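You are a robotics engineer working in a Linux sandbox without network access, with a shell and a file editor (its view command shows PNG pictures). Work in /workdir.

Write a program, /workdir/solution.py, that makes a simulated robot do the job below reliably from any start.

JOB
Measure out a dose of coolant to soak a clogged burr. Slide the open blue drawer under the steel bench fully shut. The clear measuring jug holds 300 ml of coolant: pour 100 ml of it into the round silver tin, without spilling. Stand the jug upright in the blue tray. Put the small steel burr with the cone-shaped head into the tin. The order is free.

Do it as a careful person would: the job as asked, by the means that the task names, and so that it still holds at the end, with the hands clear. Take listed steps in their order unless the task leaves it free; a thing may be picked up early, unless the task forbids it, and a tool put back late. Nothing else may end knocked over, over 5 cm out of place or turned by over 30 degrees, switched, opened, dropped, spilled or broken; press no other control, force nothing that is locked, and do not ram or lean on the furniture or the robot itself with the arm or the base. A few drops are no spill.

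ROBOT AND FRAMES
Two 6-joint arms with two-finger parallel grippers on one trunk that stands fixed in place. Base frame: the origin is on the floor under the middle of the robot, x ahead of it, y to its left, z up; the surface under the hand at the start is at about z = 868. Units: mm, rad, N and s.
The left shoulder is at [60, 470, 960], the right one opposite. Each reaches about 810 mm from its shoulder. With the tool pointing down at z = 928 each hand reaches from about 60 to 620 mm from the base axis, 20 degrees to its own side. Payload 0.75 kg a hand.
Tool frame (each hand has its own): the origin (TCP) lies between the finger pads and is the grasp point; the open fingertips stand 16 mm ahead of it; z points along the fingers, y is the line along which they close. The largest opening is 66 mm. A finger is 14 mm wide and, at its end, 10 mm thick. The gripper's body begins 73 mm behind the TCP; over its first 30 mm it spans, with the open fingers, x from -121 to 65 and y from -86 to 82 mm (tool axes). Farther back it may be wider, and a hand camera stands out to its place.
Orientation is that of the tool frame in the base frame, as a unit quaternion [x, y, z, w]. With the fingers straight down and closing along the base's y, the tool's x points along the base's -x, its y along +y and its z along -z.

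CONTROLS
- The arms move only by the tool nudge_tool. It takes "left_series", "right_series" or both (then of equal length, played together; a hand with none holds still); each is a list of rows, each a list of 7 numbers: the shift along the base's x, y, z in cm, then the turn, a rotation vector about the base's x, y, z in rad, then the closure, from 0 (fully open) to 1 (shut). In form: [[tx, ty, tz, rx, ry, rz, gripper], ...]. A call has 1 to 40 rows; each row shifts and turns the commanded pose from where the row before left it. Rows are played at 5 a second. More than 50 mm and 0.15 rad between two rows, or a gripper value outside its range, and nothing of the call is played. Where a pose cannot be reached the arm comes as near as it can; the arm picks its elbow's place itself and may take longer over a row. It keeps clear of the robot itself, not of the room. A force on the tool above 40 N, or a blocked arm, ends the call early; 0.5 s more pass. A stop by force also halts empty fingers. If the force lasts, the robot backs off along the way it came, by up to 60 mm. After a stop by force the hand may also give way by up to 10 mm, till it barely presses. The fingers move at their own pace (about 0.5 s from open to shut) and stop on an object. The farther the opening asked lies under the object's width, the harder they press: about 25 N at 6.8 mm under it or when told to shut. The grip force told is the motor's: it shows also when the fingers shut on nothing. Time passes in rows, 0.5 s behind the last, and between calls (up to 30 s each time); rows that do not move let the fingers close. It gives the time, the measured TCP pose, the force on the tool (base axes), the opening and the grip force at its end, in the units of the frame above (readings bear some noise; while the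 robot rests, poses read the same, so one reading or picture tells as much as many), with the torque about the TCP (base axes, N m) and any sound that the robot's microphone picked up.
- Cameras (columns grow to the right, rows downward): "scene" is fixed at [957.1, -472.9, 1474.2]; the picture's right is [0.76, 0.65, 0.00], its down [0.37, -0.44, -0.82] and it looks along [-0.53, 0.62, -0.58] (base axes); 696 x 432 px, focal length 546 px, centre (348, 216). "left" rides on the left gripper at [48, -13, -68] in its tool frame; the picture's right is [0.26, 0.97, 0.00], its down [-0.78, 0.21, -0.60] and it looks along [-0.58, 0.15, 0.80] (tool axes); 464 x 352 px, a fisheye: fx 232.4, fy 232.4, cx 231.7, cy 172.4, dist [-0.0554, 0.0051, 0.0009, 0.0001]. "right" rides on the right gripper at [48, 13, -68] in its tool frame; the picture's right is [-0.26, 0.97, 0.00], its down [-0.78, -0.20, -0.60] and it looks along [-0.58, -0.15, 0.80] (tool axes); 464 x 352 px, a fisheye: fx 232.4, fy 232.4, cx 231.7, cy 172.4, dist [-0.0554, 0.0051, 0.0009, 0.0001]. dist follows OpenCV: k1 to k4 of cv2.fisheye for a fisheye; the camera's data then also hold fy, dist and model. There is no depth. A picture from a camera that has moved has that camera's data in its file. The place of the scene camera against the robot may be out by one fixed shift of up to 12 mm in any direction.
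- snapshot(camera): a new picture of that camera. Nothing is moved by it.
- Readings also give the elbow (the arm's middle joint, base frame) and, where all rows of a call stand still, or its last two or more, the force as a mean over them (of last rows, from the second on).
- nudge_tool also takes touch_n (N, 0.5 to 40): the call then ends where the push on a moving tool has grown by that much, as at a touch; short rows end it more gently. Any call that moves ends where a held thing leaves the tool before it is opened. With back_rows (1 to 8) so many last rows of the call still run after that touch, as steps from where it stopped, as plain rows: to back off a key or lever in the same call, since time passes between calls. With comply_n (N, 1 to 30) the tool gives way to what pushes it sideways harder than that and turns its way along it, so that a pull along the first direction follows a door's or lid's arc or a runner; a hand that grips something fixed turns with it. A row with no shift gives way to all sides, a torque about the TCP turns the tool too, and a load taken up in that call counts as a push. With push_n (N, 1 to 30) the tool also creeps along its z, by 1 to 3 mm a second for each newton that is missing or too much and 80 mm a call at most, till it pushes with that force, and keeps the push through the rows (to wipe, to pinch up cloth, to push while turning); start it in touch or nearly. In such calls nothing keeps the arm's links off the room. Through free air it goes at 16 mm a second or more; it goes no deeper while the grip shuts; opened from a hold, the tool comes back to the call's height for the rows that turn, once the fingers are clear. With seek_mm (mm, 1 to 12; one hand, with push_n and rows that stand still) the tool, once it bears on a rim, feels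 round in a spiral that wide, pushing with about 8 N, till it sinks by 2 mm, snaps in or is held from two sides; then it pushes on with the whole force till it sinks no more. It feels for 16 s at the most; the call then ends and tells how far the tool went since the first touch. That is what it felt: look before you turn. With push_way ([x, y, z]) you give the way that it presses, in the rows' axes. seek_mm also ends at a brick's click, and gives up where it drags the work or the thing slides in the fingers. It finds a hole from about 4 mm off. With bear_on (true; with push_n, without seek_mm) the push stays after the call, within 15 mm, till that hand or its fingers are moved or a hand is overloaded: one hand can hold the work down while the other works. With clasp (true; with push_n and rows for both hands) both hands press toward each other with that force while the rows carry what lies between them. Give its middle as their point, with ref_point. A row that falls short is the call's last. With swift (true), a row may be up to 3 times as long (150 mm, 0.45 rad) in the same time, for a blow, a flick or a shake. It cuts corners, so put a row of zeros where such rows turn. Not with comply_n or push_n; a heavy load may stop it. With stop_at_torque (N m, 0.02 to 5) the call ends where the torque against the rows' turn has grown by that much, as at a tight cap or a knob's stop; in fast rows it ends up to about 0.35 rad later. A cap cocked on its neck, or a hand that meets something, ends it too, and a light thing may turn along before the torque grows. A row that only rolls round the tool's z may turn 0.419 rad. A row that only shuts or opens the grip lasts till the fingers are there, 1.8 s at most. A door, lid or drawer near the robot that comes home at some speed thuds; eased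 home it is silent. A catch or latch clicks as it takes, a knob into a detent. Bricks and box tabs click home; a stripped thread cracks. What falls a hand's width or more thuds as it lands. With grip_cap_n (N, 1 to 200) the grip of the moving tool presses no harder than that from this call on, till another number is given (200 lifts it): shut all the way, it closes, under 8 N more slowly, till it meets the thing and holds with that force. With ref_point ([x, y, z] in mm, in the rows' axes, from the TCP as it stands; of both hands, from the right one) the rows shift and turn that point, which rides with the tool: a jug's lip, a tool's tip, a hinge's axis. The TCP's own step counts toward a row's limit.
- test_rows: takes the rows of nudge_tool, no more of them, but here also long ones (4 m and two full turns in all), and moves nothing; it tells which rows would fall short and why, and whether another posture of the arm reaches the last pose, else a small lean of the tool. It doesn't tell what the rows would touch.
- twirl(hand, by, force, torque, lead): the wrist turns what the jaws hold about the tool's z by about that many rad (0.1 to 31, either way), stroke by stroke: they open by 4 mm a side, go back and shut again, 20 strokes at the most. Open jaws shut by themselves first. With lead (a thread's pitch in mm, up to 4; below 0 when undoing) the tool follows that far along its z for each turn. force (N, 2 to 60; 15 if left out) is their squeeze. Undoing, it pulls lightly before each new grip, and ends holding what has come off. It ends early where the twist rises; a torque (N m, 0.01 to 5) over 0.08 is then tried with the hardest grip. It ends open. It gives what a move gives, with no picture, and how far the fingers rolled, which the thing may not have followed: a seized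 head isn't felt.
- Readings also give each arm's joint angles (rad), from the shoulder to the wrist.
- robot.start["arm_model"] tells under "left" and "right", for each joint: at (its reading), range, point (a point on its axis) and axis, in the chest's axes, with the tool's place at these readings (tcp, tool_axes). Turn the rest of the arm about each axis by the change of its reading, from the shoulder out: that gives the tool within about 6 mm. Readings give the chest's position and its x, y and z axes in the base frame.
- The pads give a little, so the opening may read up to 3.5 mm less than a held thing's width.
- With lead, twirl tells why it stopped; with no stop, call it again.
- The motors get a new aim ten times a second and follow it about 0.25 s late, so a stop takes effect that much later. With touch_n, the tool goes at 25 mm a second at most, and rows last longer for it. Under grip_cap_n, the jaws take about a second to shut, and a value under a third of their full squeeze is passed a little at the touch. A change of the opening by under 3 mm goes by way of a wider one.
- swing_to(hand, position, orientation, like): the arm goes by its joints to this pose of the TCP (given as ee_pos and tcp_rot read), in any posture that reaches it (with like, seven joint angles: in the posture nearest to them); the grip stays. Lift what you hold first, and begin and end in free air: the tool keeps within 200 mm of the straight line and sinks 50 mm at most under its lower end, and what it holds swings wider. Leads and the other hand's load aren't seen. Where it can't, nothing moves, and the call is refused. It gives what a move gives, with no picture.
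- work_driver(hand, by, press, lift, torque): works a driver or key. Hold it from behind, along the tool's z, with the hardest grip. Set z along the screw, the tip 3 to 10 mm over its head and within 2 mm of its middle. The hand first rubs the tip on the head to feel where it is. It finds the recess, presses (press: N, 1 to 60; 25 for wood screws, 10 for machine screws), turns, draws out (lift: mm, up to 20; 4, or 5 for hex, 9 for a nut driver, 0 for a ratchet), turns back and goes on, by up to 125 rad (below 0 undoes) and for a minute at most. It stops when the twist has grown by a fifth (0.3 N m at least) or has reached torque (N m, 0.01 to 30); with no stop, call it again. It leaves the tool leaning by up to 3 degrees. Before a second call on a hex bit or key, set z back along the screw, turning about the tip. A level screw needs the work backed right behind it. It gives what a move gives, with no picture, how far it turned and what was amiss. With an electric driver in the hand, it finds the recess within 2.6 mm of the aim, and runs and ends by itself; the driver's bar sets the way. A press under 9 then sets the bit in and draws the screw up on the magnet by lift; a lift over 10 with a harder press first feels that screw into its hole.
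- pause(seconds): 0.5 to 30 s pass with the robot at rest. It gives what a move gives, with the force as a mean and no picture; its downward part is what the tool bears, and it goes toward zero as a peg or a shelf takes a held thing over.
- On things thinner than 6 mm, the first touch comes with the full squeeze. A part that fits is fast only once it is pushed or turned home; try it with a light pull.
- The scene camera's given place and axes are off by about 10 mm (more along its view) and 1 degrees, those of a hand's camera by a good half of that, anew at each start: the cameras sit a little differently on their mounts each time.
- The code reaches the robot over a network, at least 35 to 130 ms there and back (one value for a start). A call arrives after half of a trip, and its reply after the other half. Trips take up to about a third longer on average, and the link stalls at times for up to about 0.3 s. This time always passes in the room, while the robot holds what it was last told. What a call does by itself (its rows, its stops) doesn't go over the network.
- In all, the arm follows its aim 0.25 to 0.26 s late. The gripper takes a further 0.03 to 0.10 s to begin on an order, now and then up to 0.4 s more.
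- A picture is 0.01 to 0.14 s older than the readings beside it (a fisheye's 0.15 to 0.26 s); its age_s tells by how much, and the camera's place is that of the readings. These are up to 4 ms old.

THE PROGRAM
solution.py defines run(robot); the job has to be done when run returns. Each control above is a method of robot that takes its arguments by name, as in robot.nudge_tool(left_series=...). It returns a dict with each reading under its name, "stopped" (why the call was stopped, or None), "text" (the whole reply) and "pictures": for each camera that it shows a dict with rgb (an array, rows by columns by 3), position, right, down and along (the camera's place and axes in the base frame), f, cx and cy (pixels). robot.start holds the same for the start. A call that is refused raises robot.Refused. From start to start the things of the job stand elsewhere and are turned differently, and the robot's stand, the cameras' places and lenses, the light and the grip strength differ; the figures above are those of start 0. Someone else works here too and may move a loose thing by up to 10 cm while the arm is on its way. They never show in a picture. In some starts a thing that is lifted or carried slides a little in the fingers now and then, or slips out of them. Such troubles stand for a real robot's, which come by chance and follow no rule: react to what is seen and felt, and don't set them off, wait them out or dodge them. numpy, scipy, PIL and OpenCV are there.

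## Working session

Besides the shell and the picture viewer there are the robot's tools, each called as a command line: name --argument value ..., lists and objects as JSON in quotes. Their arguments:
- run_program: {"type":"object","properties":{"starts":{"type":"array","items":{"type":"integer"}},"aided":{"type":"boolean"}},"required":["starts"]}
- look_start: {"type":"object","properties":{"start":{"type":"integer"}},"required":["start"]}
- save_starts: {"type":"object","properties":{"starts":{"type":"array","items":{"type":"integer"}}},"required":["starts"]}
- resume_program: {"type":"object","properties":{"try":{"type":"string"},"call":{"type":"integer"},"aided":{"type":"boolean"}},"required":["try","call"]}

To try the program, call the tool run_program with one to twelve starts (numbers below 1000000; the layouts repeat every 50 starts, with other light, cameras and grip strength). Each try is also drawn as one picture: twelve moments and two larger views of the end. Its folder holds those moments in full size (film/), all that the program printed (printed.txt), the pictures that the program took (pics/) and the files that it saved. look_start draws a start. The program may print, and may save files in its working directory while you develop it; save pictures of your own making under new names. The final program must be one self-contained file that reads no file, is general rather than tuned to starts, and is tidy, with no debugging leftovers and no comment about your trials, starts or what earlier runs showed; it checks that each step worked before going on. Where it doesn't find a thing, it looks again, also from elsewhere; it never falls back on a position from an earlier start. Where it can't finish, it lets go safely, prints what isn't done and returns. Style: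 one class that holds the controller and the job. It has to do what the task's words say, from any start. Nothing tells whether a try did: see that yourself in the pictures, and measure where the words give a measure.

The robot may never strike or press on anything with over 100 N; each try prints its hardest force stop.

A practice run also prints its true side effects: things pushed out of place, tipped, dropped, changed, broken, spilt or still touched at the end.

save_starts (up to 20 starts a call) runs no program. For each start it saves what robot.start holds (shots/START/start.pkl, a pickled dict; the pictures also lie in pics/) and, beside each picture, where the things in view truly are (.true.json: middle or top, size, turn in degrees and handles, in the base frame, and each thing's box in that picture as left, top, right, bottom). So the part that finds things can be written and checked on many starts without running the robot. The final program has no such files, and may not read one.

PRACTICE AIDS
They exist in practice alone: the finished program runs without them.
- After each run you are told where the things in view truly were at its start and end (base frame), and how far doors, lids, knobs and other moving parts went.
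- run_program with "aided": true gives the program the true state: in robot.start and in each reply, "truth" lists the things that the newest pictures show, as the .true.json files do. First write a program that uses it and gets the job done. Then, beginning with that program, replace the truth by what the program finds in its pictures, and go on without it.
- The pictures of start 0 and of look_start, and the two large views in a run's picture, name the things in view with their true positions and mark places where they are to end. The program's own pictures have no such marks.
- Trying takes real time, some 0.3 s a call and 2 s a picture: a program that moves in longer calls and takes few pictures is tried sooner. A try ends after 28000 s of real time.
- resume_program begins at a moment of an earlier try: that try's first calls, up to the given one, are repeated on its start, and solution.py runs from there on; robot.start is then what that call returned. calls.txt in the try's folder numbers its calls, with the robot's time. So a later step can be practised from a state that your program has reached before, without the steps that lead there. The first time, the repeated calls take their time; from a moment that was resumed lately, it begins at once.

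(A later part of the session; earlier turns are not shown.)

```bash
cd /workdir; cat src/a_base.py src/b_shapes.py src/f_grips.py
```

```text
"""Shut the drawer, put the burr into the tin, pour 100 ml of coolant, stand the jug in the tray."""
from collections import namedtuple
from itertools import groupby, islice, product

import cv2
import numpy as np
from scipy.spatial.distance import cdist
from scipy.spatial.transform import Rotation

rad = np.radians
UP = np.array([0.0, 0.0, 1.0])
HANDS = ("left", "right")
OTHER = {"left": "right", "right": "left"}
BENCH = 880.0
DRAWER_TOP = 835
TIN_BORE, TIN_DEPTH = 41.5, 47.7
TRAY_FLOOR = 4.0
FULL, DOSE = 300.0, 100.0
CARRY = 60.0                # how high the jug is carried
JUG_WEIGHT = 4.0            # in N, full
PLATE = (175.0, 835.0)      # front edge and top of the plate that the arms stand on


# ---------------------------------------------------------------- rotations

def turn(vector):
    return cv2.Rodrigues(np.asarray(vector, float))[0]


def turn_of(matrix):
    return Rotation.from_matrix(matrix).as_rotvec()


def about_y(a):
    c, s = np.cos(a), np.sin(a)
    return np.array([[c, 0, s], [0, 1, 0], [-s, 0, c]])


def about_z(a):
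    c, s = np.cos(a), np.sin(a)
    return np.array([[c, -s, 0], [s, c, 0], [0, 0, 1]])


def heading(a):
    return np.array([np.cos(a), np.sin(a), 0.0])


def bearing(v):
    return np.arctan2(v[1], v[0])


def wrap(a):
    return (a + np.pi) % (2 * np.pi) - np.pi


def unit(v):
    return v / (np.linalg.norm(v, axis=-1, keepdims=True) + 1e-9)


def tool_axes(azimuth, lean, roll=0.0):
    """Tool frame whose fingers lean from straight down toward an azimuth."""
    return about_z(azimuth) @ about_y(np.pi - lean) @ about_z(roll)


def compose(a, b):
    """The pose b, given in the frame of the pose a, in the base frame. A pose is (position, axes)."""
    return a[0] + a[1] @ b[0], a[1] @ b[1]


def invert(a):
    return -a[0] @ a[1], a[1].T


def shifted(pose, by):
    return pose[0] + by, pose[1]


def blend(a, b, t):
    """The pose at the share t of the way between two poses."""
    return a[0] + (b[0] - a[0]) * t, turn(turn_of(b[1] @ a[1].T) * t) @ a[1]


# ---------------------------------------------------------------- the arms

SHOULDER = {"left": np.array([60.0, 470.0, 960.0]), "right": np.array([60.0, -470.0, 960.0])}
SENSE = {"left": -1, "right": 1}
UPPER_ARM = np.array([59.6, 0.0, 300.0])
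FOREARM, HAND = 300.0, 199.8
LOW = rad([-80, -70, 24, -150, 9, -170])        # the working range, inside the joints' own
HIGH = rad([110, 66, 150, 150, 122, 170])
STRETCHED = rad(56)         # the elbow, below which a loaded arm has to move with care
OFFSET_SPREAD = rad([1.3, 1.3, 1.5, 2.5, 1.8, 2.5])
TILT_NOISE = {"tin": rad(2.5), "jug": rad(1.5)}
SLOT = {"left": slice(0, 6), "right": slice(6, 12), "tin": slice(12, 14), "jug": slice(14, 16)}


def chain(hand, q):
    """Joint axes, a point on each of them, and the tool's pose."""
    s = SENSE[hand]
    waist = about_z(s * q[0])
    upper = waist @ about_y(q[1])
    fore = upper @ about_y(q[2])
    rolled = fore @ about_z(s * q[3])
    axes = rolled @ about_y(q[4]) @ about_z(s * q[5])
    elbow = SHOULDER[hand] + upper @ UPPER_ARM
    wrist = elbow + FOREARM * fore[:, 2]
    lines = np.array([s * UP, waist[:, 1], waist[:, 1], s * fore[:, 2], rolled[:, 1], s * axes[:, 2]])
    points = np.array([SHOULDER[hand], SHOULDER[hand], elbow, wrist, wrist, wrist])
    return lines, points, (wrist + HAND * axes[:, 2], axes)


def forward(hand, q):
    return chain(hand, q)[2]


def inverse(hand, pose):
    """Joint angles for a pose, with the elbow up and the wrist bent down; None if there are none."""
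    position, axes = pose
    s = SENSE[hand]
    w = position - HAND * axes[:, 2] - SHOULDER[hand]
    upper, kink = np.linalg.norm(UPPER_ARM), np.arctan2(UPPER_ARM[0], UPPER_ARM[2])
    cosine = (w @ w - upper ** 2 - FOREARM ** 2) / (2 * upper * FOREARM)
    if abs(cosine) > 1:
        return None
    bend, waist = np.arccos(cosine), bearing(w)
    lift = (np.arctan2(np.hypot(w[0], w[1]), w[2]) - kink
            - np.arctan2(FOREARM * np.sin(bend), upper + FOREARM * cosine))
    m = (about_z(waist) @ about_y(lift + bend + kink)).T @ axes
    q = np.array([s * waist, lift, bend + kink, s * np.arctan2(m[1, 2], m[0, 2]),
                  np.arccos(np.clip(m[2, 2], -1, 1)), s * np.arctan2(m[2, 1], -m[2, 0])])
    return q if leeway(q) > 0 else None


def leeway(q):
    """The least angle that any joint has left, a stretched elbow's counting less; -1 for a pose out of reach."""
    if q is None:
        return -1.0
    elbow = np.interp(q[2], [LOW[2], STRETCHED, rad(80), HIGH[2]], [0, 0.08, 0.3, 1.5])
    return min(elbow, *(q - LOW), *(HIGH - q))


def hoisted(hand, q, height):
    """Joint angles with the tool about so much higher and turned as before, shoulder and elbow both lifting it."""
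    if q is None:
        return None
    _, points, tool = chain(hand, q)
    lift = np.array([0, 1, 0.4, 0, 0, 0]) * height / (np.linalg.norm(points[3] - points[0]) + 110)
    return inverse(hand, shifted(tool, chain(hand, q - lift)[1][3] - points[3]))


def stairs(path, stretched):
    """A path on which a stretched arm's shoulder and elbow lift together and then lower together, step by step.

    Sliding against each other there, their friction would read as a force that stops the arm.
    """
    def jams(k):
        return min(path[k - 1][2], path[k][2]) < stretched and np.prod((path[k] - path[k - 1])[1:3]) <= 0

    steps = [path[0]]
    for jammed, run in groupby(range(1, len(path)), jams):
        run = np.array([steps[-1], *(path[k] for k in run)])
        size = np.max(np.abs(run[-1] - run[0])[1:3] / rad([5, 9]))
        if not jammed or size < 0.3:
            steps += list(run[1:])
            continue
        for share in np.linspace(0, len(run) - 1, int(size) + 2)[1:]:
            end = np.array([np.interp(share, np.arange(len(run)), column) for column in run.T])
            top = (steps[-1] + end) / 2
            top[1:3] = np.minimum(steps[-1], end)[1:3] - rad([0.8, 1.8])
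            steps += [top, end]
    return steps


def trace(hand, poses, q):
    """Joint angles along closely spaced poses, or None where the arm cannot follow them smoothly."""
    path = []
    for pose in poses:
        before, q = q, inverse(hand, pose)
        if q is None or np.abs(q - before).max() > 0.7:
            return None
        path.append(q)
    return path


def joint_line(a, b):
    return list(np.linspace(a, b, int(np.abs(b - a).max() / 0.08) + 2)[1:])


def straight(a, b, step=20.0, twist=0.12):
    count = int(max(np.linalg.norm(b[0] - a[0]) / step, np.linalg.norm(turn_of(b[1] @ a[1].T)) / twist)) + 1
    return [blend(a, b, k / count) for k in range(1, count + 1)]


# ---------------------------------------------------------------- room to move, reckoned with balls (x, y, z, radius)

FINGER = np.array([[3, 2, 12, 4], [3, 5, 2, 7], [3, 8, -12, 11], [3, 11, -30, 16], [15, 13, -54, 16], [-9, 13, -54, 16]])
GRIPPER = np.array([*([3, y, -94, 32] for y in (-62, -31, 0, 31, 62)), [56, 0, -80, 22], [-85, 0, -118, 42],
                    [0, 0, -140, 45], [0, 0, -185, 45]])
JUG_BALLS = np.array([[0, 0, 40, 52], [0, 0, 100, 60], [-60, 0, 135, 14], [94, 0, 30, 12],
                      *([38 * np.cos(a), 38 * np.sin(a), 11, 11] for a in np.arange(8) * np.pi / 4)])


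def placed(balls, pose):
    return np.column_stack([pose[0] + balls[:, :3] @ pose[1].T, balls[:, 3]])


def arm_balls(hand, q, opening):
    _, points, tool = chain(hand, q)
    finger = FINGER + [0, opening / 2, 0, 0]
    links = np.vstack([np.linspace(points[0], points[2], 5)[2:], np.linspace(points[2], points[3], 6)[1:]])
    return np.vstack([placed(np.vstack([finger, finger * [1, -1, 1, 1], GRIPPER]), tool),
                      np.column_stack([links, np.full(len(links), 45)])])


def gap(balls, *beyond):
    """The least gap between balls and a solid, from how far their middles lie beyond its faces."""
    beyond = np.array(beyond)
    return (np.linalg.norm(np.maximum(beyond, 0), axis=0) + np.minimum(beyond.max(axis=0), 0) - balls[:, 3]).min()


def gap_to(balls, name, pose):
    x, y, z = ((balls[:, :3] - pose[0]) @ pose[1]).T
    if name == "tin":
        return gap(balls, np.hypot(x, y) - 45, z - 50)
    if name == "tray":
        return gap(balls, np.abs(x) - 200, np.abs(y) - 125, z - 40)
    if name == "jug":
        return min(gap(balls, np.hypot(x, y) - 48 - 0.085 * z, z - 145), gap(balls, np.abs(x - 13) - 87, np.abs(y) - 12, z - 145))
    return gap(balls, -x, z)


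# ---------------------------------------------------------------- ways to hold the jug, whose handle lies along its +x

Grip = namedtuple("Grip", "tool held at_handle opening widths")


def handle_grip(lean):
    """The fingers pinch the handle, and in shutting brace their tips against the wall."""
    axes = tool_axes(np.pi, rad(lean))
    tool = np.array([48, 0, 55]) - 16 * axes[:, 2], axes
    return Grip(tool, invert(shifted(tool, [8, 0, 0])), True, 66, (15, 30))


def rim_grips(lean, depth, ahead):
    """One finger inside the wall and one outside, anywhere but at the handle or the spout."""
    grips = []
    for side in rad([*range(45, 146, 10), *range(-145, -44, 10)]):
        for way in (side + np.pi / 2, side - np.pi / 2):
            axes = tool_axes(way, rad(lean))
            tips = 55 * heading(side) + ahead * heading(way) + (145 - depth) * UP
            tool = tips - axes @ [3.5, 0, 16], axes
            if gap_to(placed(GRIPPER, tool), "jug", (np.zeros(3), np.eye(3))) > -6:
                grips.append(Grip(tool, invert(tool), False, 36, (0.5, 18)))
    return grips


HANDLE = handle_grip(50)
GRIPS = [[HANDLE], rim_grips(45, 33, 26), [handle_grip(60), *rim_grips(55, 18, 26)],
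         [handle_grip(68), *rim_grips(60, 12, 26)]]        # firmest first; the later ones reach farther


def before(tool):
    """Where the hand waits and looks before it takes the jug."""
    return shifted(tool, -80 * tool[1][:, 2])


def way_in(hand, grip, tool):
    """Joint angles on the way to a grip: along the fingers to the handle, but from above to the rim."""
    q = inverse(hand, tool)
    between = [inverse(hand, blend(before(tool), tool, 0.5))] if grip.at_handle else [hoisted(hand, q, 55), hoisted(hand, q, 24)]
    return [inverse(hand, before(tool)), *between, q]


def best_of(choices, least, lack):
    """Of (merit, choice) pairs, the choice of the highest merit; raises if none has more than the least."""
    merit, choice = max(choices, key=lambda pair: pair[0], default=(least, None))
    if merit <= least:
        raise RuntimeError(lack)
    return choice


def pouring(tin, way, roll, tilt):
    """The jug's pose, tilted by so many degrees toward a way and rolled about its axis, with its lip over the tin."""
    axes = about_z(way + np.pi) @ about_y(-rad(tilt)) @ about_z(-roll)
    early = max(60 - tilt, 0)
    lip = tin - (6 + 0.8 * early) * heading(way) + (88 + 3 * early) * UP
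    return lip - axes @ [-68, -20 * roll, 144.5], axes
```

```bash
cd /workdir; cat src/m_motion.py
```

```text
class Job:
    """The controller of the two arms and their cameras, and the steps of the job."""

    def __init__(self, robot):
        self.robot = robot
        self.state = dict(robot.start)
        self.offset = {h: np.zeros(6) for h in HANDS}       # how far the joints stand from their readings
        self.doubt = np.diag([*OFFSET_SPREAD, *OFFSET_SPREAD, *[300.0] * 4]) ** 2
        self.grip = dict.fromkeys(HANDS, 0.0)
        self.aim = {h: self.joints(h) for h in HANDS}       # where the joints are meant to be
        self.sent = {h: self.pose(h) for h in HANDS}        # the pose last commanded
        self.bias = {h: np.zeros(6) for h in HANDS}         # learnt remainder of the joints' lag
        self.way = {h: np.zeros(6) for h in HANDS}          # direction in which each joint last moved
        self.held = dict.fromkeys(HANDS)                    # pose of the jug in the tool frame
        self.grasp = dict.fromkeys(HANDS)                   # the grip by which it was taken
        self.weight = dict.fromkeys(HANDS, 0.0)             # what a hand bears of the jug, in N
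        self.mount = dict.fromkeys(HANDS)                   # error of a hand camera's given place
        self.camera = {h: compose(invert(self.pose(h)), (view["eye"], view["axes"].T))
                       for h in HANDS for view in [make_view(robot.start["pictures"][h])]}
        self.where = {"bench": (np.array([280.0, 0, BENCH]), np.eye(3))}
        self.turns = 0                                      # evidence for each turn of the jug
        self.scene_shift = np.zeros(3)                      # how far off the fixed camera sees the tray
        self.poured = 0.0
        self.peak = 56.0                                    # a tilt in degrees at which nothing runs yet

    # ------------------------------------------------------------ moving the soft arms

    def call(self, control, **arguments):
        reply = getattr(self.robot, control)(**arguments)
        self.state.update(reply)
        return reply

    def joints(self, hand):
        return np.delete(self.state[hand + "_joint angles"], 2) + self.offset[hand]

    def pose(self, hand):
        q = self.joints(hand)
        read = np.array(self.state[hand + "_ee_pos"], float), Rotation.from_quat(self.state[hand + "_tcp_rot"]).as_matrix()
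        return compose(forward(hand, q), compose(invert(forward(hand, q - self.offset[hand])), read))

    def width(self, hand):
        return self.state[hand + "_grip_width"]

    def lag(self, hand, q, way):
        """How far each joint's command has to lead, against its offset, its friction and the weight of a load."""
        lines, points, tool = chain(hand, q)
        reach = np.linalg.norm((points[3] - points[0])[:2]) / 500
        friction = rad([0.15, 0.25 + 0.9 * reach, 0.5, 0.3, 0.35, 0.1])
        sag = rad([0, -1.4 * reach, 0, 0, 0, 0])
        if self.held[hand] is not None:
            jug = compose(tool, self.held[hand])
            torque = np.sum(np.cross(jug[0] + 40 * jug[1][:, 2] - points, -self.weight[hand] * UP) * lines, axis=1)
            sag = sag - torque / 1000 / [100, 200, 130, 25, 30, 15]
            friction[1] += abs(torque[1]) / 1000 / 350
        return sag + friction * way - self.offset[hand]

    def play(self, hand, poses):
        """Send commanded poses as rows; tell why the arm did not get there, if it did not."""
        rows = []
        for pose in poses:
            for step in straight(self.sent[hand], pose, 45, 0.14):
                shift, twist = step[0] - self.sent[hand][0], turn_of(step[1] @ self.sent[hand][1].T)
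                rows.append([*(shift / 10).tolist(), *twist.tolist(), self.grip[hand]])
                self.sent[hand] = step
        for first in range(0, len(rows), 40):
            reply = self.call("nudge_tool", **{hand + "_series": rows[first:first + 40]})
            if reply["stopped"] or "out of reach" in reply["text"]:
                return reply["stopped"] or "out of reach"
        return None

    def follow(self, hand, path, speed=100.0, learn=True):
        """Lead the joints through a list of angles, at a speed of the tool in mm/s."""
        stretched = STRETCHED - (0 if self.weight[hand] else rad(8))
        knots = np.array(stairs([self.aim[hand], *path], stretched))
        poses = [forward(hand, q) for q in knots]
        length = np.cumsum([0] + [max(np.linalg.norm(b[0] - a[0]), 220 * np.abs(v - u).max(), 1e-3)
                                  for a, b, u, v in zip(poses, poses[1:], knots, knots[1:])])
        t = np.linspace(0, 1, int(length[-1] / (0.2 * speed) * 1.25) + 2)
        eased = length[-1] * (t - 0.1 * np.sin(2 * np.pi * t))
        dense = np.array([np.interp(eased, length, column) for column in knots.T]).T
        way, commands = self.way[hand], []
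        for last, q in zip([self.joints(hand), *dense[1:]], dense[1:]):
            way = np.clip(way + (q - last) / rad(0.2), -1, 1)
            if q[2] < stretched:
                way[1:3] = np.sign(way[1] + way[2] / 2)
            commands.append(forward(hand, q + self.bias[hand] + self.lag(hand, q, way)))
        stopped = self.play(hand, commands)
        self.aim[hand], self.way[hand] = knots[-1], way
        if stopped:
            self.resync(hand)
        elif learn:
            miss = np.clip(knots[-1] - self.joints(hand), -0.03, 0.03)
            if knots[-1][2] < stretched:
                miss[1:3] = miss[1] + miss[2] / 2, 0
            self.bias[hand] = self.bias[hand] + miss
        return stopped

    def reach(self, hand, goal, speed):
        """Go a short way by the joints, going on after the stops that mere friction brings on a stretched arm."""
        for _ in range(4):
            if not self.follow(hand, joint_line(self.aim[hand], goal), speed) or self.aim[hand][2] > STRETCHED:
                return

    def settle(self, hand, tolerance=2.0, rounds=4):
        """Work off what the joints still lack of their aim."""
        for _ in range(rounds if self.aim[hand][2] > STRETCHED - rad(8) else 0):
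            (position, axes), (wanted, wanted_axes) = self.pose(hand), forward(hand, self.aim[hand])
            if max(np.linalg.norm(position - wanted), 120 * np.linalg.norm(turn_of(axes @ wanted_axes.T))) < tolerance:
                return
            self.follow(hand, [self.aim[hand]])

    def resync(self, hand):
        """Put the robot's commanded pose in step with ours, where the arm now stands."""
        self.aim[hand], self.bias[hand], self.way[hand] = self.joints(hand), np.zeros(6), np.zeros(6)
        command = self.aim[hand] + self.lag(hand, self.aim[hand], self.way[hand])
        self.sent[hand] = position, axes = forward(hand, command)
        self.call("swing_to", hand=hand, position=position.tolist(),
                  orientation=Rotation.from_matrix(axes).as_quat().tolist(), like=np.insert(command, 2, 0).tolist())

    def move(self, hand, pose, speed=100.0, learn=True):
        """Move the tool along a straight line."""
        path = trace(hand, straight(forward(hand, self.aim[hand]), pose), self.aim[hand])
        if path is None:
            raise RuntimeError("a pose is out of the arm's reach")
        return self.follow(hand, path, speed, learn)

    def feel(self, hand, way, farthest, behind, speed):
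        """Go on by short steps till the tool stays so far behind its aim; tell whether it has met something so."""
        start, origin = forward(hand, self.aim[hand]), self.pose(hand)[0]
        for gone in range(4, farthest, 4):
            if self.move(hand, shifted(start, gone * way), speed, learn=False):
                return True
            if gone - (self.pose(hand)[0] - origin) @ way > behind:
                return True
        return False

    def ease_off(self, hand):
        """Take the place where the arm has come to rest as its aim, so that it presses no longer."""
        self.aim[hand], self.way[hand] = self.joints(hand), np.zeros(6)
        self.follow(hand, [self.aim[hand]], learn=False)

    def set_grip(self, hand, opening):
        self.grip[hand] = float(np.clip(1 - opening / 66, 0, 1))
        self.play(hand, [self.sent[hand]] * 2)


    # ------------------------------------------------------------ finding a free way

    def balls(self, hand, q, opening=None):
        balls = arm_balls(hand, q, self.width(hand) if opening is None else opening)
        if self.held[hand] is None:
            return balls
        return np.vstack([balls, placed(JUG_BALLS, compose(forward(hand, q), self.held[hand]))])

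    def room(self, balls, ignore=()):
        """The least gap between these balls and the things or the furniture."""
        return min(gap(balls, balls[:, 0] - PLATE[0], balls[:, 2] - PLATE[1]),
                   *(gap_to(balls, name, pose) for name, pose in self.where.items() if name not in ignore))

    def clearance(self, hand, q, ignore=(), opening=None, other=None):
        """The least gap that an arm and its load leave to the things, the furniture and the other arm."""
        balls = self.balls(hand, q, opening)
        if self.held[hand] is not None or self.held[OTHER[hand]] is not None:
            ignore = (*ignore, "jug")
        other = self.balls(OTHER[hand], self.aim[OTHER[hand]] if other is None else other)
        return min(self.room(balls, ignore), (cdist(balls[:, :3], other[:, :3]) - balls[:, 3:] - other[:, 3]).min() - 25)

    def route(self, hand, goal):
        """A free path of the joints to a goal, over the things if need be; None if there is none."""
        start, loaded = self.aim[hand], self.held[hand] is not None
        least = min(30, self.clearance(hand, start) - 4, self.clearance(hand, goal) - 4)

        def upright(q):
            return not loaded or compose(forward(hand, q), self.held[hand])[1][2, 2] > np.cos(rad(48))

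        def free(path, room):
            return path is not None and all(upright(q) and self.clearance(hand, q) > room for q in path)

        def raised(q, rise):
            (position, axes), outward = forward(hand, q), heading(SENSE[hand] * q[0])
            lifts = [hoisted(hand, q, rise), *(inverse(hand, (position + rise * way, axes))
                                               for way in (UP, UP - outward, UP / 2 - axes[:, 2]))]
            lifts.append(q - [0, rise / 500, 0, 0, 0, 0])
            return next((lift for lift in lifts if lift is not None and free(joint_line(q, lift), least)), q)

        for room, rise in product((42, least) if loaded else (least,), (0, 40, 90, 150, 220)):
            a, b = raised(start, rise), raised(goal, rise)
            level = trace(hand, straight(forward(hand, a), forward(hand, b)), a) if loaded else None
            for way in (level, joint_line(a, b)):
                if free(way, room):
                    return joint_line(start, a) + way + joint_line(b, goal)
        return None

    def travel(self, hand, goal):
        """Go to these joint angles through free air."""
        patience = 8
        while patience > 0 and goal is not None:
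            path = self.route(hand, goal)
            if path is None:
                break
            stopped = self.follow(hand, path, 200 if self.held[hand] is None else 90)
            self.check_hold(hand)
            if not stopped:
                return
            patience -= 1 if self.aim[hand][2] < STRETCHED else 3
        raise RuntimeError(f"the {hand} arm found no free way")

    def park(self, hand):
        self.travel(hand, inverse(hand, (SHOULDER[hand] + [250, SENSE[hand] * 20, 170], tool_axes(0, rad(20)))))
```

```bash
cd /workdir; cat src/n_looking.py src/o_drawer_burr.py
```

```text
    # ------------------------------------------------------------ looking

    def look(self, camera):
        return self.mend(camera, self.call("snapshot", camera=camera)["pictures"][camera])

    def mend(self, camera, picture):
        """The view in a picture; that of a hand is put right for its camera's place and has the fingers left out."""
        view = make_view(picture)
        if camera in HANDS:
            tool = self.pose(camera)
            self.place_camera(camera, view)
            if self.mount[camera] is None and self.width(camera) > 65:
                error, score = mount_error(view, tool)
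                self.mount[camera] = error if score > 0.75 else None
                self.place_camera(camera, view)
            cover_fingers(view, tool, self.width(camera))
        return view

    def place_camera(self, hand, view):
        eye, axes = compose(self.pose(hand), self.camera[hand])
        view.update(eye=eye if self.mount[hand] is None else eye + axes @ self.mount[hand], axes=axes.T)

    def note(self, hand, view, name, seen):
        """Weigh a sighting of a standing vessel against its place and the joints' offsets, as a Kalman filter does."""
        lines, points, _ = chain(hand, self.joints(hand))
        middle = seen[0] + 45 * seen[1][:, 2]
        miss = np.r_[middle - self.where[name][0] - 45 * UP, np.cross(UP, seen[1][:, 2])[:2]]
        slope = np.zeros((5, 16))
        slope[:, SLOT[hand]] = -np.vstack([np.cross(lines, middle - points).T, lines.T[:2]])
        slope[:2, SLOT[name]] = np.eye(2)
        noise = np.diag([2.5, 2.5, 2.5, *[TILT_NOISE[name]] * 2]) ** 2
        noise[:3, :3] += 0.015 ** 2 * np.outer(middle - view["eye"], middle - view["eye"])
        for moved in (False, True):
            if moved:
                self.forget(name)
            weight = np.linalg.inv(slope @ self.doubt @ slope.T + noise)
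            if miss @ weight @ miss < 22:
                break
        else:
            return False
        gain = self.doubt @ slope.T @ weight
        step, self.doubt = gain @ miss, self.doubt - gain @ slope @ self.doubt
        for h in HANDS:
            self.offset[h], self.aim[h] = self.offset[h] + step[SLOT[h]], self.aim[h] + step[SLOT[h]]
        for vessel in TILT_NOISE.keys() & self.where.keys():
            self.where[vessel] = shifted(self.where[vessel], [*step[SLOT[vessel]], 0])
        self.place_camera(hand, view)
        return True

    def forget(self, name):
        """A vessel may have moved: only what is seen from now on counts."""
        self.doubt[SLOT[name]] = self.doubt[:, SLOT[name]] = 0
        self.doubt[SLOT[name], SLOT[name]] = 100 ** 2 * np.eye(2)
        if name == "jug":
            self.turns = 0

    def lookout(self, hand, target, azimuth, elevation, distance, other=None):
        """Joint angles from which a hand's camera sees a point so, clear of its fingers; None if there are none."""
        along = np.cos(elevation) * heading(azimuth) - np.sin(elevation) * UP
        right = heading(azimuth - np.pi / 2)
        axes = np.column_stack([right, np.cross(along, right), along])
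        askance = turn([-0.25, 0, 0] if self.width(hand) > 50 else [-0.35, 0.45, 0])
        poses = (compose((target - distance * along, axes @ about_z(rad(roll)) @ askance), invert(self.camera[hand]))
                 for roll in range(0, 360, 20))
        choices = [q for q in (inverse(hand, pose) for pose in poses) if leeway(q) > 0.06]
        choices.sort(key=lambda q: np.abs(q - self.aim[hand]).sum() - 6 * min(leeway(q), 0.3))
        return next((q for q in choices if self.clearance(hand, q, other=other) > 30), None)

    def view_of(self, hand, target, aside, elevation, distance, other=None):
        """Bring a hand's camera to look at a point about so, and look; aside counts from the arm's own direction."""
        for farther in range(0, 400, 40):
            for share, lower in ((1, 0), (0.6, 0), (1, 0.15), (0.3, 0.15), (0, 0.3)):
                q = self.lookout(hand, target, bearing(target - SHOULDER[hand]) + share * rad(aside),
                                 max(rad(elevation) - lower, rad(34)), distance + farther, other)
                if q is not None and self.route(hand, q) is not None:
                    self.travel(hand, q)
                    return self.look(hand)
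        raise RuntimeError(f"the {hand} hand found no place to look from")

    def search(self, view, name, span):
        """A vessel's pose in a view, looked for around its known place or else all over the bench; None if it isn't there."""
        near, span = (self.where[name][0], span) if name in self.where else (np.array([560, -120, BENCH]), 330)
        seen, score = find_tin(view, near, span) if name == "tin" else find_jug(view, near, span, level_of(FULL - self.poured))
        return seen if score > GOOD_FIT[name] else None

    def spot(self, hand, view, name):
        """Learn what a hand's view tells of a vessel; tell whether it shows the vessel."""
        seen = self.search(view, name, 30) or self.search(view, name, 130)
        if seen is None:
            return False
        if name not in self.where:
            self.where[name] = np.array([*seen[0][:2], BENCH]), np.eye(3)
            self.forget(name)
        scores = turn_scores(view, seen) if name == "jug" else None
        if not self.note(hand, view, name, seen):
            return False
        if name == "jug":
            self.turns = self.turns + scores
            self.where[name] = self.where[name][0], about_z(TURNS[self.turns.argmax()])
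        return True

    def sure_of_turn(self):
        """Whether the evidence for the jug's best turn stands well above that for any other."""
        turns = self.turns + 0 * TURNS
        return turns.max() - turns[np.abs(wrap(TURNS - TURNS[turns.argmax()])) > 0.25].max() > 0.3

    def locate(self, hand, names, times=1):
        """Look from one side after the other until each of these vessels has been seen so often."""
        seen = dict.fromkeys(names, 0)
        for count, (aside, elevation) in enumerate(SIDES * 2):
            known = [self.where[name][0] for name in names if name in self.where]
            target = np.mean(known, axis=0) if len(known) == len(names) else np.array([520, 200 * np.sin(2 * count) - 120, BENCH])
            view = self.view_of(hand, target + 50 * UP, aside, elevation, 290 + 20 * count)
            for name in names:
                seen[name] += self.spot(hand, view, name)
                if count == len(SIDES) - 1 and not seen[name]:
                    self.where.pop(name, None)
            if min(seen.values()) >= times and ("jug" not in names or self.sure_of_turn()):
                return
        raise RuntimeError("could not make out the " + " and the ".join(names))

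    def tray_from_scene(self):
        """Where the fixed camera sees the tray, put right by what the hand's camera saw; None if it doesn't see it."""
        pose, score = find_tray([self.look("scene")])
        return shifted(pose, self.scene_shift) if score > 0.5 else None

    def locate_tray(self):
        views = []
        for aside, elevation in SIDES:
            target = self.where["tray"][0] if "tray" in self.where else np.array([560, 280, BENCH])
            views.append(self.view_of("left", target, aside / 2, elevation + 10, 420))
            pose, score = find_tray(views)
            if score > 0.5:
                self.where["tray"] = pose
            if score > 0.7 and len(views) > 1:
                afar = self.tray_from_scene()
                if afar is not None:
                    self.scene_shift = self.scene_shift + pose[0] - afar[0]
                return
        raise RuntimeError("could not make out the tray")

    def survey(self):
        """Find the vessels and the tray, and learn from them how each arm truly stands."""
        views = {camera: self.mend(camera, picture) for camera, picture in self.robot.start["pictures"].items()}
        for name in ("jug", "tin"):
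            seen = next(filter(None, (self.search(views[camera], name, 0) for camera in ("right", "scene", "left"))), None)
            if seen is not None:
                self.where[name] = np.array([*seen[0][:2], BENCH]), np.eye(3)
        tray, score = find_tray([views["scene"]])
        if score > 0.5:
            self.where["tray"] = tray
        for hand in HANDS:
            self.resync(hand)
        for hand in ("right", "left"):
            self.park(OTHER[hand])
            self.locate(hand, ("jug", "tin"), 3)
        self.locate_tray()

    # ------------------------------------------------------------ the drawer

    def see_drawer(self, near):
        """Look down past the bench's edge and note where that runs; give an open drawer's front, or None."""
        view = self.view_of("left", near, 0, 80, 330)
        front, share = find_drawer(view)
        if share < 0.25:
            return None
        edge, step = find_edge(view, front)
        if step > 0.05:
            self.where["bench"] = np.array([edge, 0, BENCH]), np.eye(3)
        return front

    def ways_to_push(self, front):
        """Poses, still to be shifted along x, that set the shut fingers against the drawer beside its handle."""
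        edge = self.where["bench"][0][0]
        for aside, lean, azimuth, roll in product((-150, 150), (30, 42, 54), (0, -20, 20), (0, 180)):
            axes = tool_axes(rad(azimuth), rad(lean), rad(roll))
            tool = np.array([0, front[1] + aside, DRAWER_TOP - 35]) - 16 * axes[:, 2], axes
            path = [inverse("left", shifted(tool, [x, 0, 0])) for x in (front[0] - 30, edge, edge + 50)]
            if min(map(leeway, path)) > 0.05:
                room = min(*(self.clearance("left", q, ["bench"], 0) for q in path[:2]),
                           self.room(self.balls("left", path[1], 0)[2 * len(FINGER):]))
                yield min(room, 25) + 20 * min(*map(leeway, path), 0.4) - abs(azimuth) / 10, tool

    def push_drawer(self, front, firmly):
        """Ease the drawer in; tell whether it has come to a stop."""
        hand, tool = "left", best_of(self.ways_to_push(front), 0, "the hand cannot get at the drawer")
        ready, nearly = (shifted(tool, [x, 0, 0]) for x in (front[0] - 35, self.where["bench"][0][0] - 20))
        self.set_grip(hand, 0)
        self.travel(hand, inverse(hand, shifted(ready, 110 * UP)))
        self.move(hand, ready, 80)
        self.settle(hand, 4)
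        self.move(hand, nearly, 20, learn=False)
        home = self.feel(hand, heading(0), 70, firmly, 5)
        self.move(hand, ready, 60, learn=False)
        self.move(hand, shifted(ready, 110 * UP))
        self.set_grip(hand, 66)
        return home

    def shut_drawer(self):
        looks = (self.see_drawer(np.array([x, y, DRAWER_TOP])) for x, y in product((330, 240), (180, 0, 380)))
        front = next((front for front in looks if front is not None), None)
        if front is None:
            raise RuntimeError("could not find the open drawer")
        for firmly in (6, 9, 12):
            closer = self.see_drawer(front)
            front = front if closer is None else closer
            if self.push_drawer(front, firmly) and self.see_drawer(front + [50, 0, 0]) is None:
                return
        raise RuntimeError("the drawer does not shut")

    # ------------------------------------------------------------ the burr

    def burr_in(self, view, near, span):
        """The burr's pose on the bench within the right hand's reach, if this view shows it."""
        edge, tin = self.where["bench"][0][0], self.where["tin"][0]

        def allowed(places):
            return ((places[..., 0] > edge) & (np.linalg.norm(places - SHOULDER["right"], axis=-1) < 720)
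                    & (np.linalg.norm(places - tin, axis=-1) > 45))

        pose, score = find_burr(view, near, span, allowed)
        return pose if score > 0.78 else None

    def locate_burr(self, near):
        """Search the bench from several sides, and make sure of what turns up from close by."""
        for count, (aside, elevation) in enumerate(SIDES * 2):
            target = near + 30 * count * heading(2.4 * count)
            burr = self.burr_in(self.view_of("right", target, aside, elevation + 15, 300), target, 220)
            if burr is not None:
                burr = self.burr_in(self.view_of("right", burr[0], 0, 75, 190), burr[0], 120)
            if burr is not None:
                return burr
        raise RuntimeError("could not find the burr")

    def burr_grip(self, burr):
        """The tool's pose with the fingertips on the bench astride the shank, leaning away from what stands near."""
        def choices():
            for along, sideways, roll in product((0, -20, 20, -40, 40), (0, -12, 12, -24, 24), (0, np.pi)):
                axes = burr[1] @ turn([rad(sideways), 0, 0]) @ tool_axes(0, rad(along), roll)
                tool = burr[0] - 7 * burr[1][:, 0] - axes @ [3.5, 0, 16], axes
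                path = [inverse("right", shifted(tool, by)) for by in (-10 * UP, 0 * UP, -90 * axes[:, 2])]
                if min(map(leeway, path)) > 0.05:
                    room = min(self.clearance("right", q, ["bench"], 24) for q in path[1:])
                    yield min(room, 10) + 10 * min(*map(leeway, path), 0.4) - abs(along) / 15 - abs(sideways) / 4, tool
        return best_of(choices(), -15, "the burr is out of reach")

    def holds_burr(self):
        return self.grip["right"] == 1 and 1.5 < self.width("right") < 14

    def take_burr(self, burr):
        """Pick the burr up; give where it lies in the tool frame, or None if the hand has not got it."""
        hand, tool = "right", self.burr_grip(burr)
        self.travel(hand, inverse(hand, shifted(tool, -90 * tool[1][:, 2])))
        self.settle(hand)
        burr = self.burr_in(self.look(hand), burr[0], 30)
        if burr is None:
            return None
        tool = self.burr_grip(burr)
        self.set_grip(hand, 24)
        self.travel(hand, inverse(hand, shifted(tool, -90 * tool[1][:, 2])))
        self.move(hand, shifted(tool, 35 * UP), 60)
        self.move(hand, shifted(tool, 12 * UP), 30)
        self.settle(hand, 2.5, 2)
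        self.feel(hand, -UP, 32, 4.5, 15)
        self.ease_off(hand)
        self.set_grip(hand, 0)
        self.move(hand, shifted(tool, 25 * UP), 40)
        self.move(hand, shifted(tool, -90 * tool[1][:, 2]), 60)
        return (burr[0] + 4 * UP - tool[0]) @ tool[1] if self.holds_burr() else None

    def ways_into_tin(self, burr):
        tin = self.where["tin"][0]
        for lean, roll in product((0, 10, 20, 30), range(0, 360, 30)):
            axes = tool_axes(bearing(tin - SHOULDER["right"]), rad(lean), rad(roll))
            tool = tin + (18 + lean / 2) * UP - axes @ (burr - [0, 0, lean / 2]), axes
            path = [inverse("right", shifted(tool, z * UP)) for z in (0, 65)]
            if min(map(leeway, path)) > 0.05:
                room = min(self.clearance("right", path[0], ["bench", "tin"], 16), 20)
                yield room + 20 * min(*map(leeway, path), 0.3) - lean - np.abs(path[0] - self.aim["right"]).sum(), tool

    def drop_burr(self, burr):
        """Lower the burr into the tin, where that now stands, and let it go just over the floor."""
        hand = "right"
        if not self.spot(hand, self.view_of(hand, self.where["tin"][0] + 50 * UP, 0, 65, 190), "tin"):
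            self.locate(hand, ("tin",))
        tool = best_of(self.ways_into_tin(burr), -50, "the tin is out of reach")
        self.travel(hand, inverse(hand, shifted(tool, 65 * UP)))
        self.settle(hand)
        self.look(hand)
        if self.holds_burr():
            self.move(hand, tool, 40)
            self.set_grip(hand, 16)
            self.move(hand, shifted(tool, 65 * UP), 60)

    def burr_lies_in_tin(self):
        for aside in (0, 50, -50):
            view = self.view_of("right", self.where["tin"][0], aside, 85, 200)
            self.spot("right", view, "tin")
            tin = self.where["tin"][0]
            if find_burr(view, tin, 40, lambda places: np.linalg.norm(places - tin, axis=-1) < 34)[1] > 0.65:
                return True
        return False

    def put_burr(self):
        self.park("left")
        near = np.array([self.where["bench"][0][0] + 130, self.where["tin"][0][1] - 80, BENCH])
        for _ in range(5):
            burr = self.locate_burr(near)
            taken, near = self.take_burr(burr), burr[0]
            if taken is not None:
                self.drop_burr(taken)
            self.set_grip("right", 66)
            if self.burr_lies_in_tin():
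                return
        raise RuntimeError("the burr could not be got into the tin")
```

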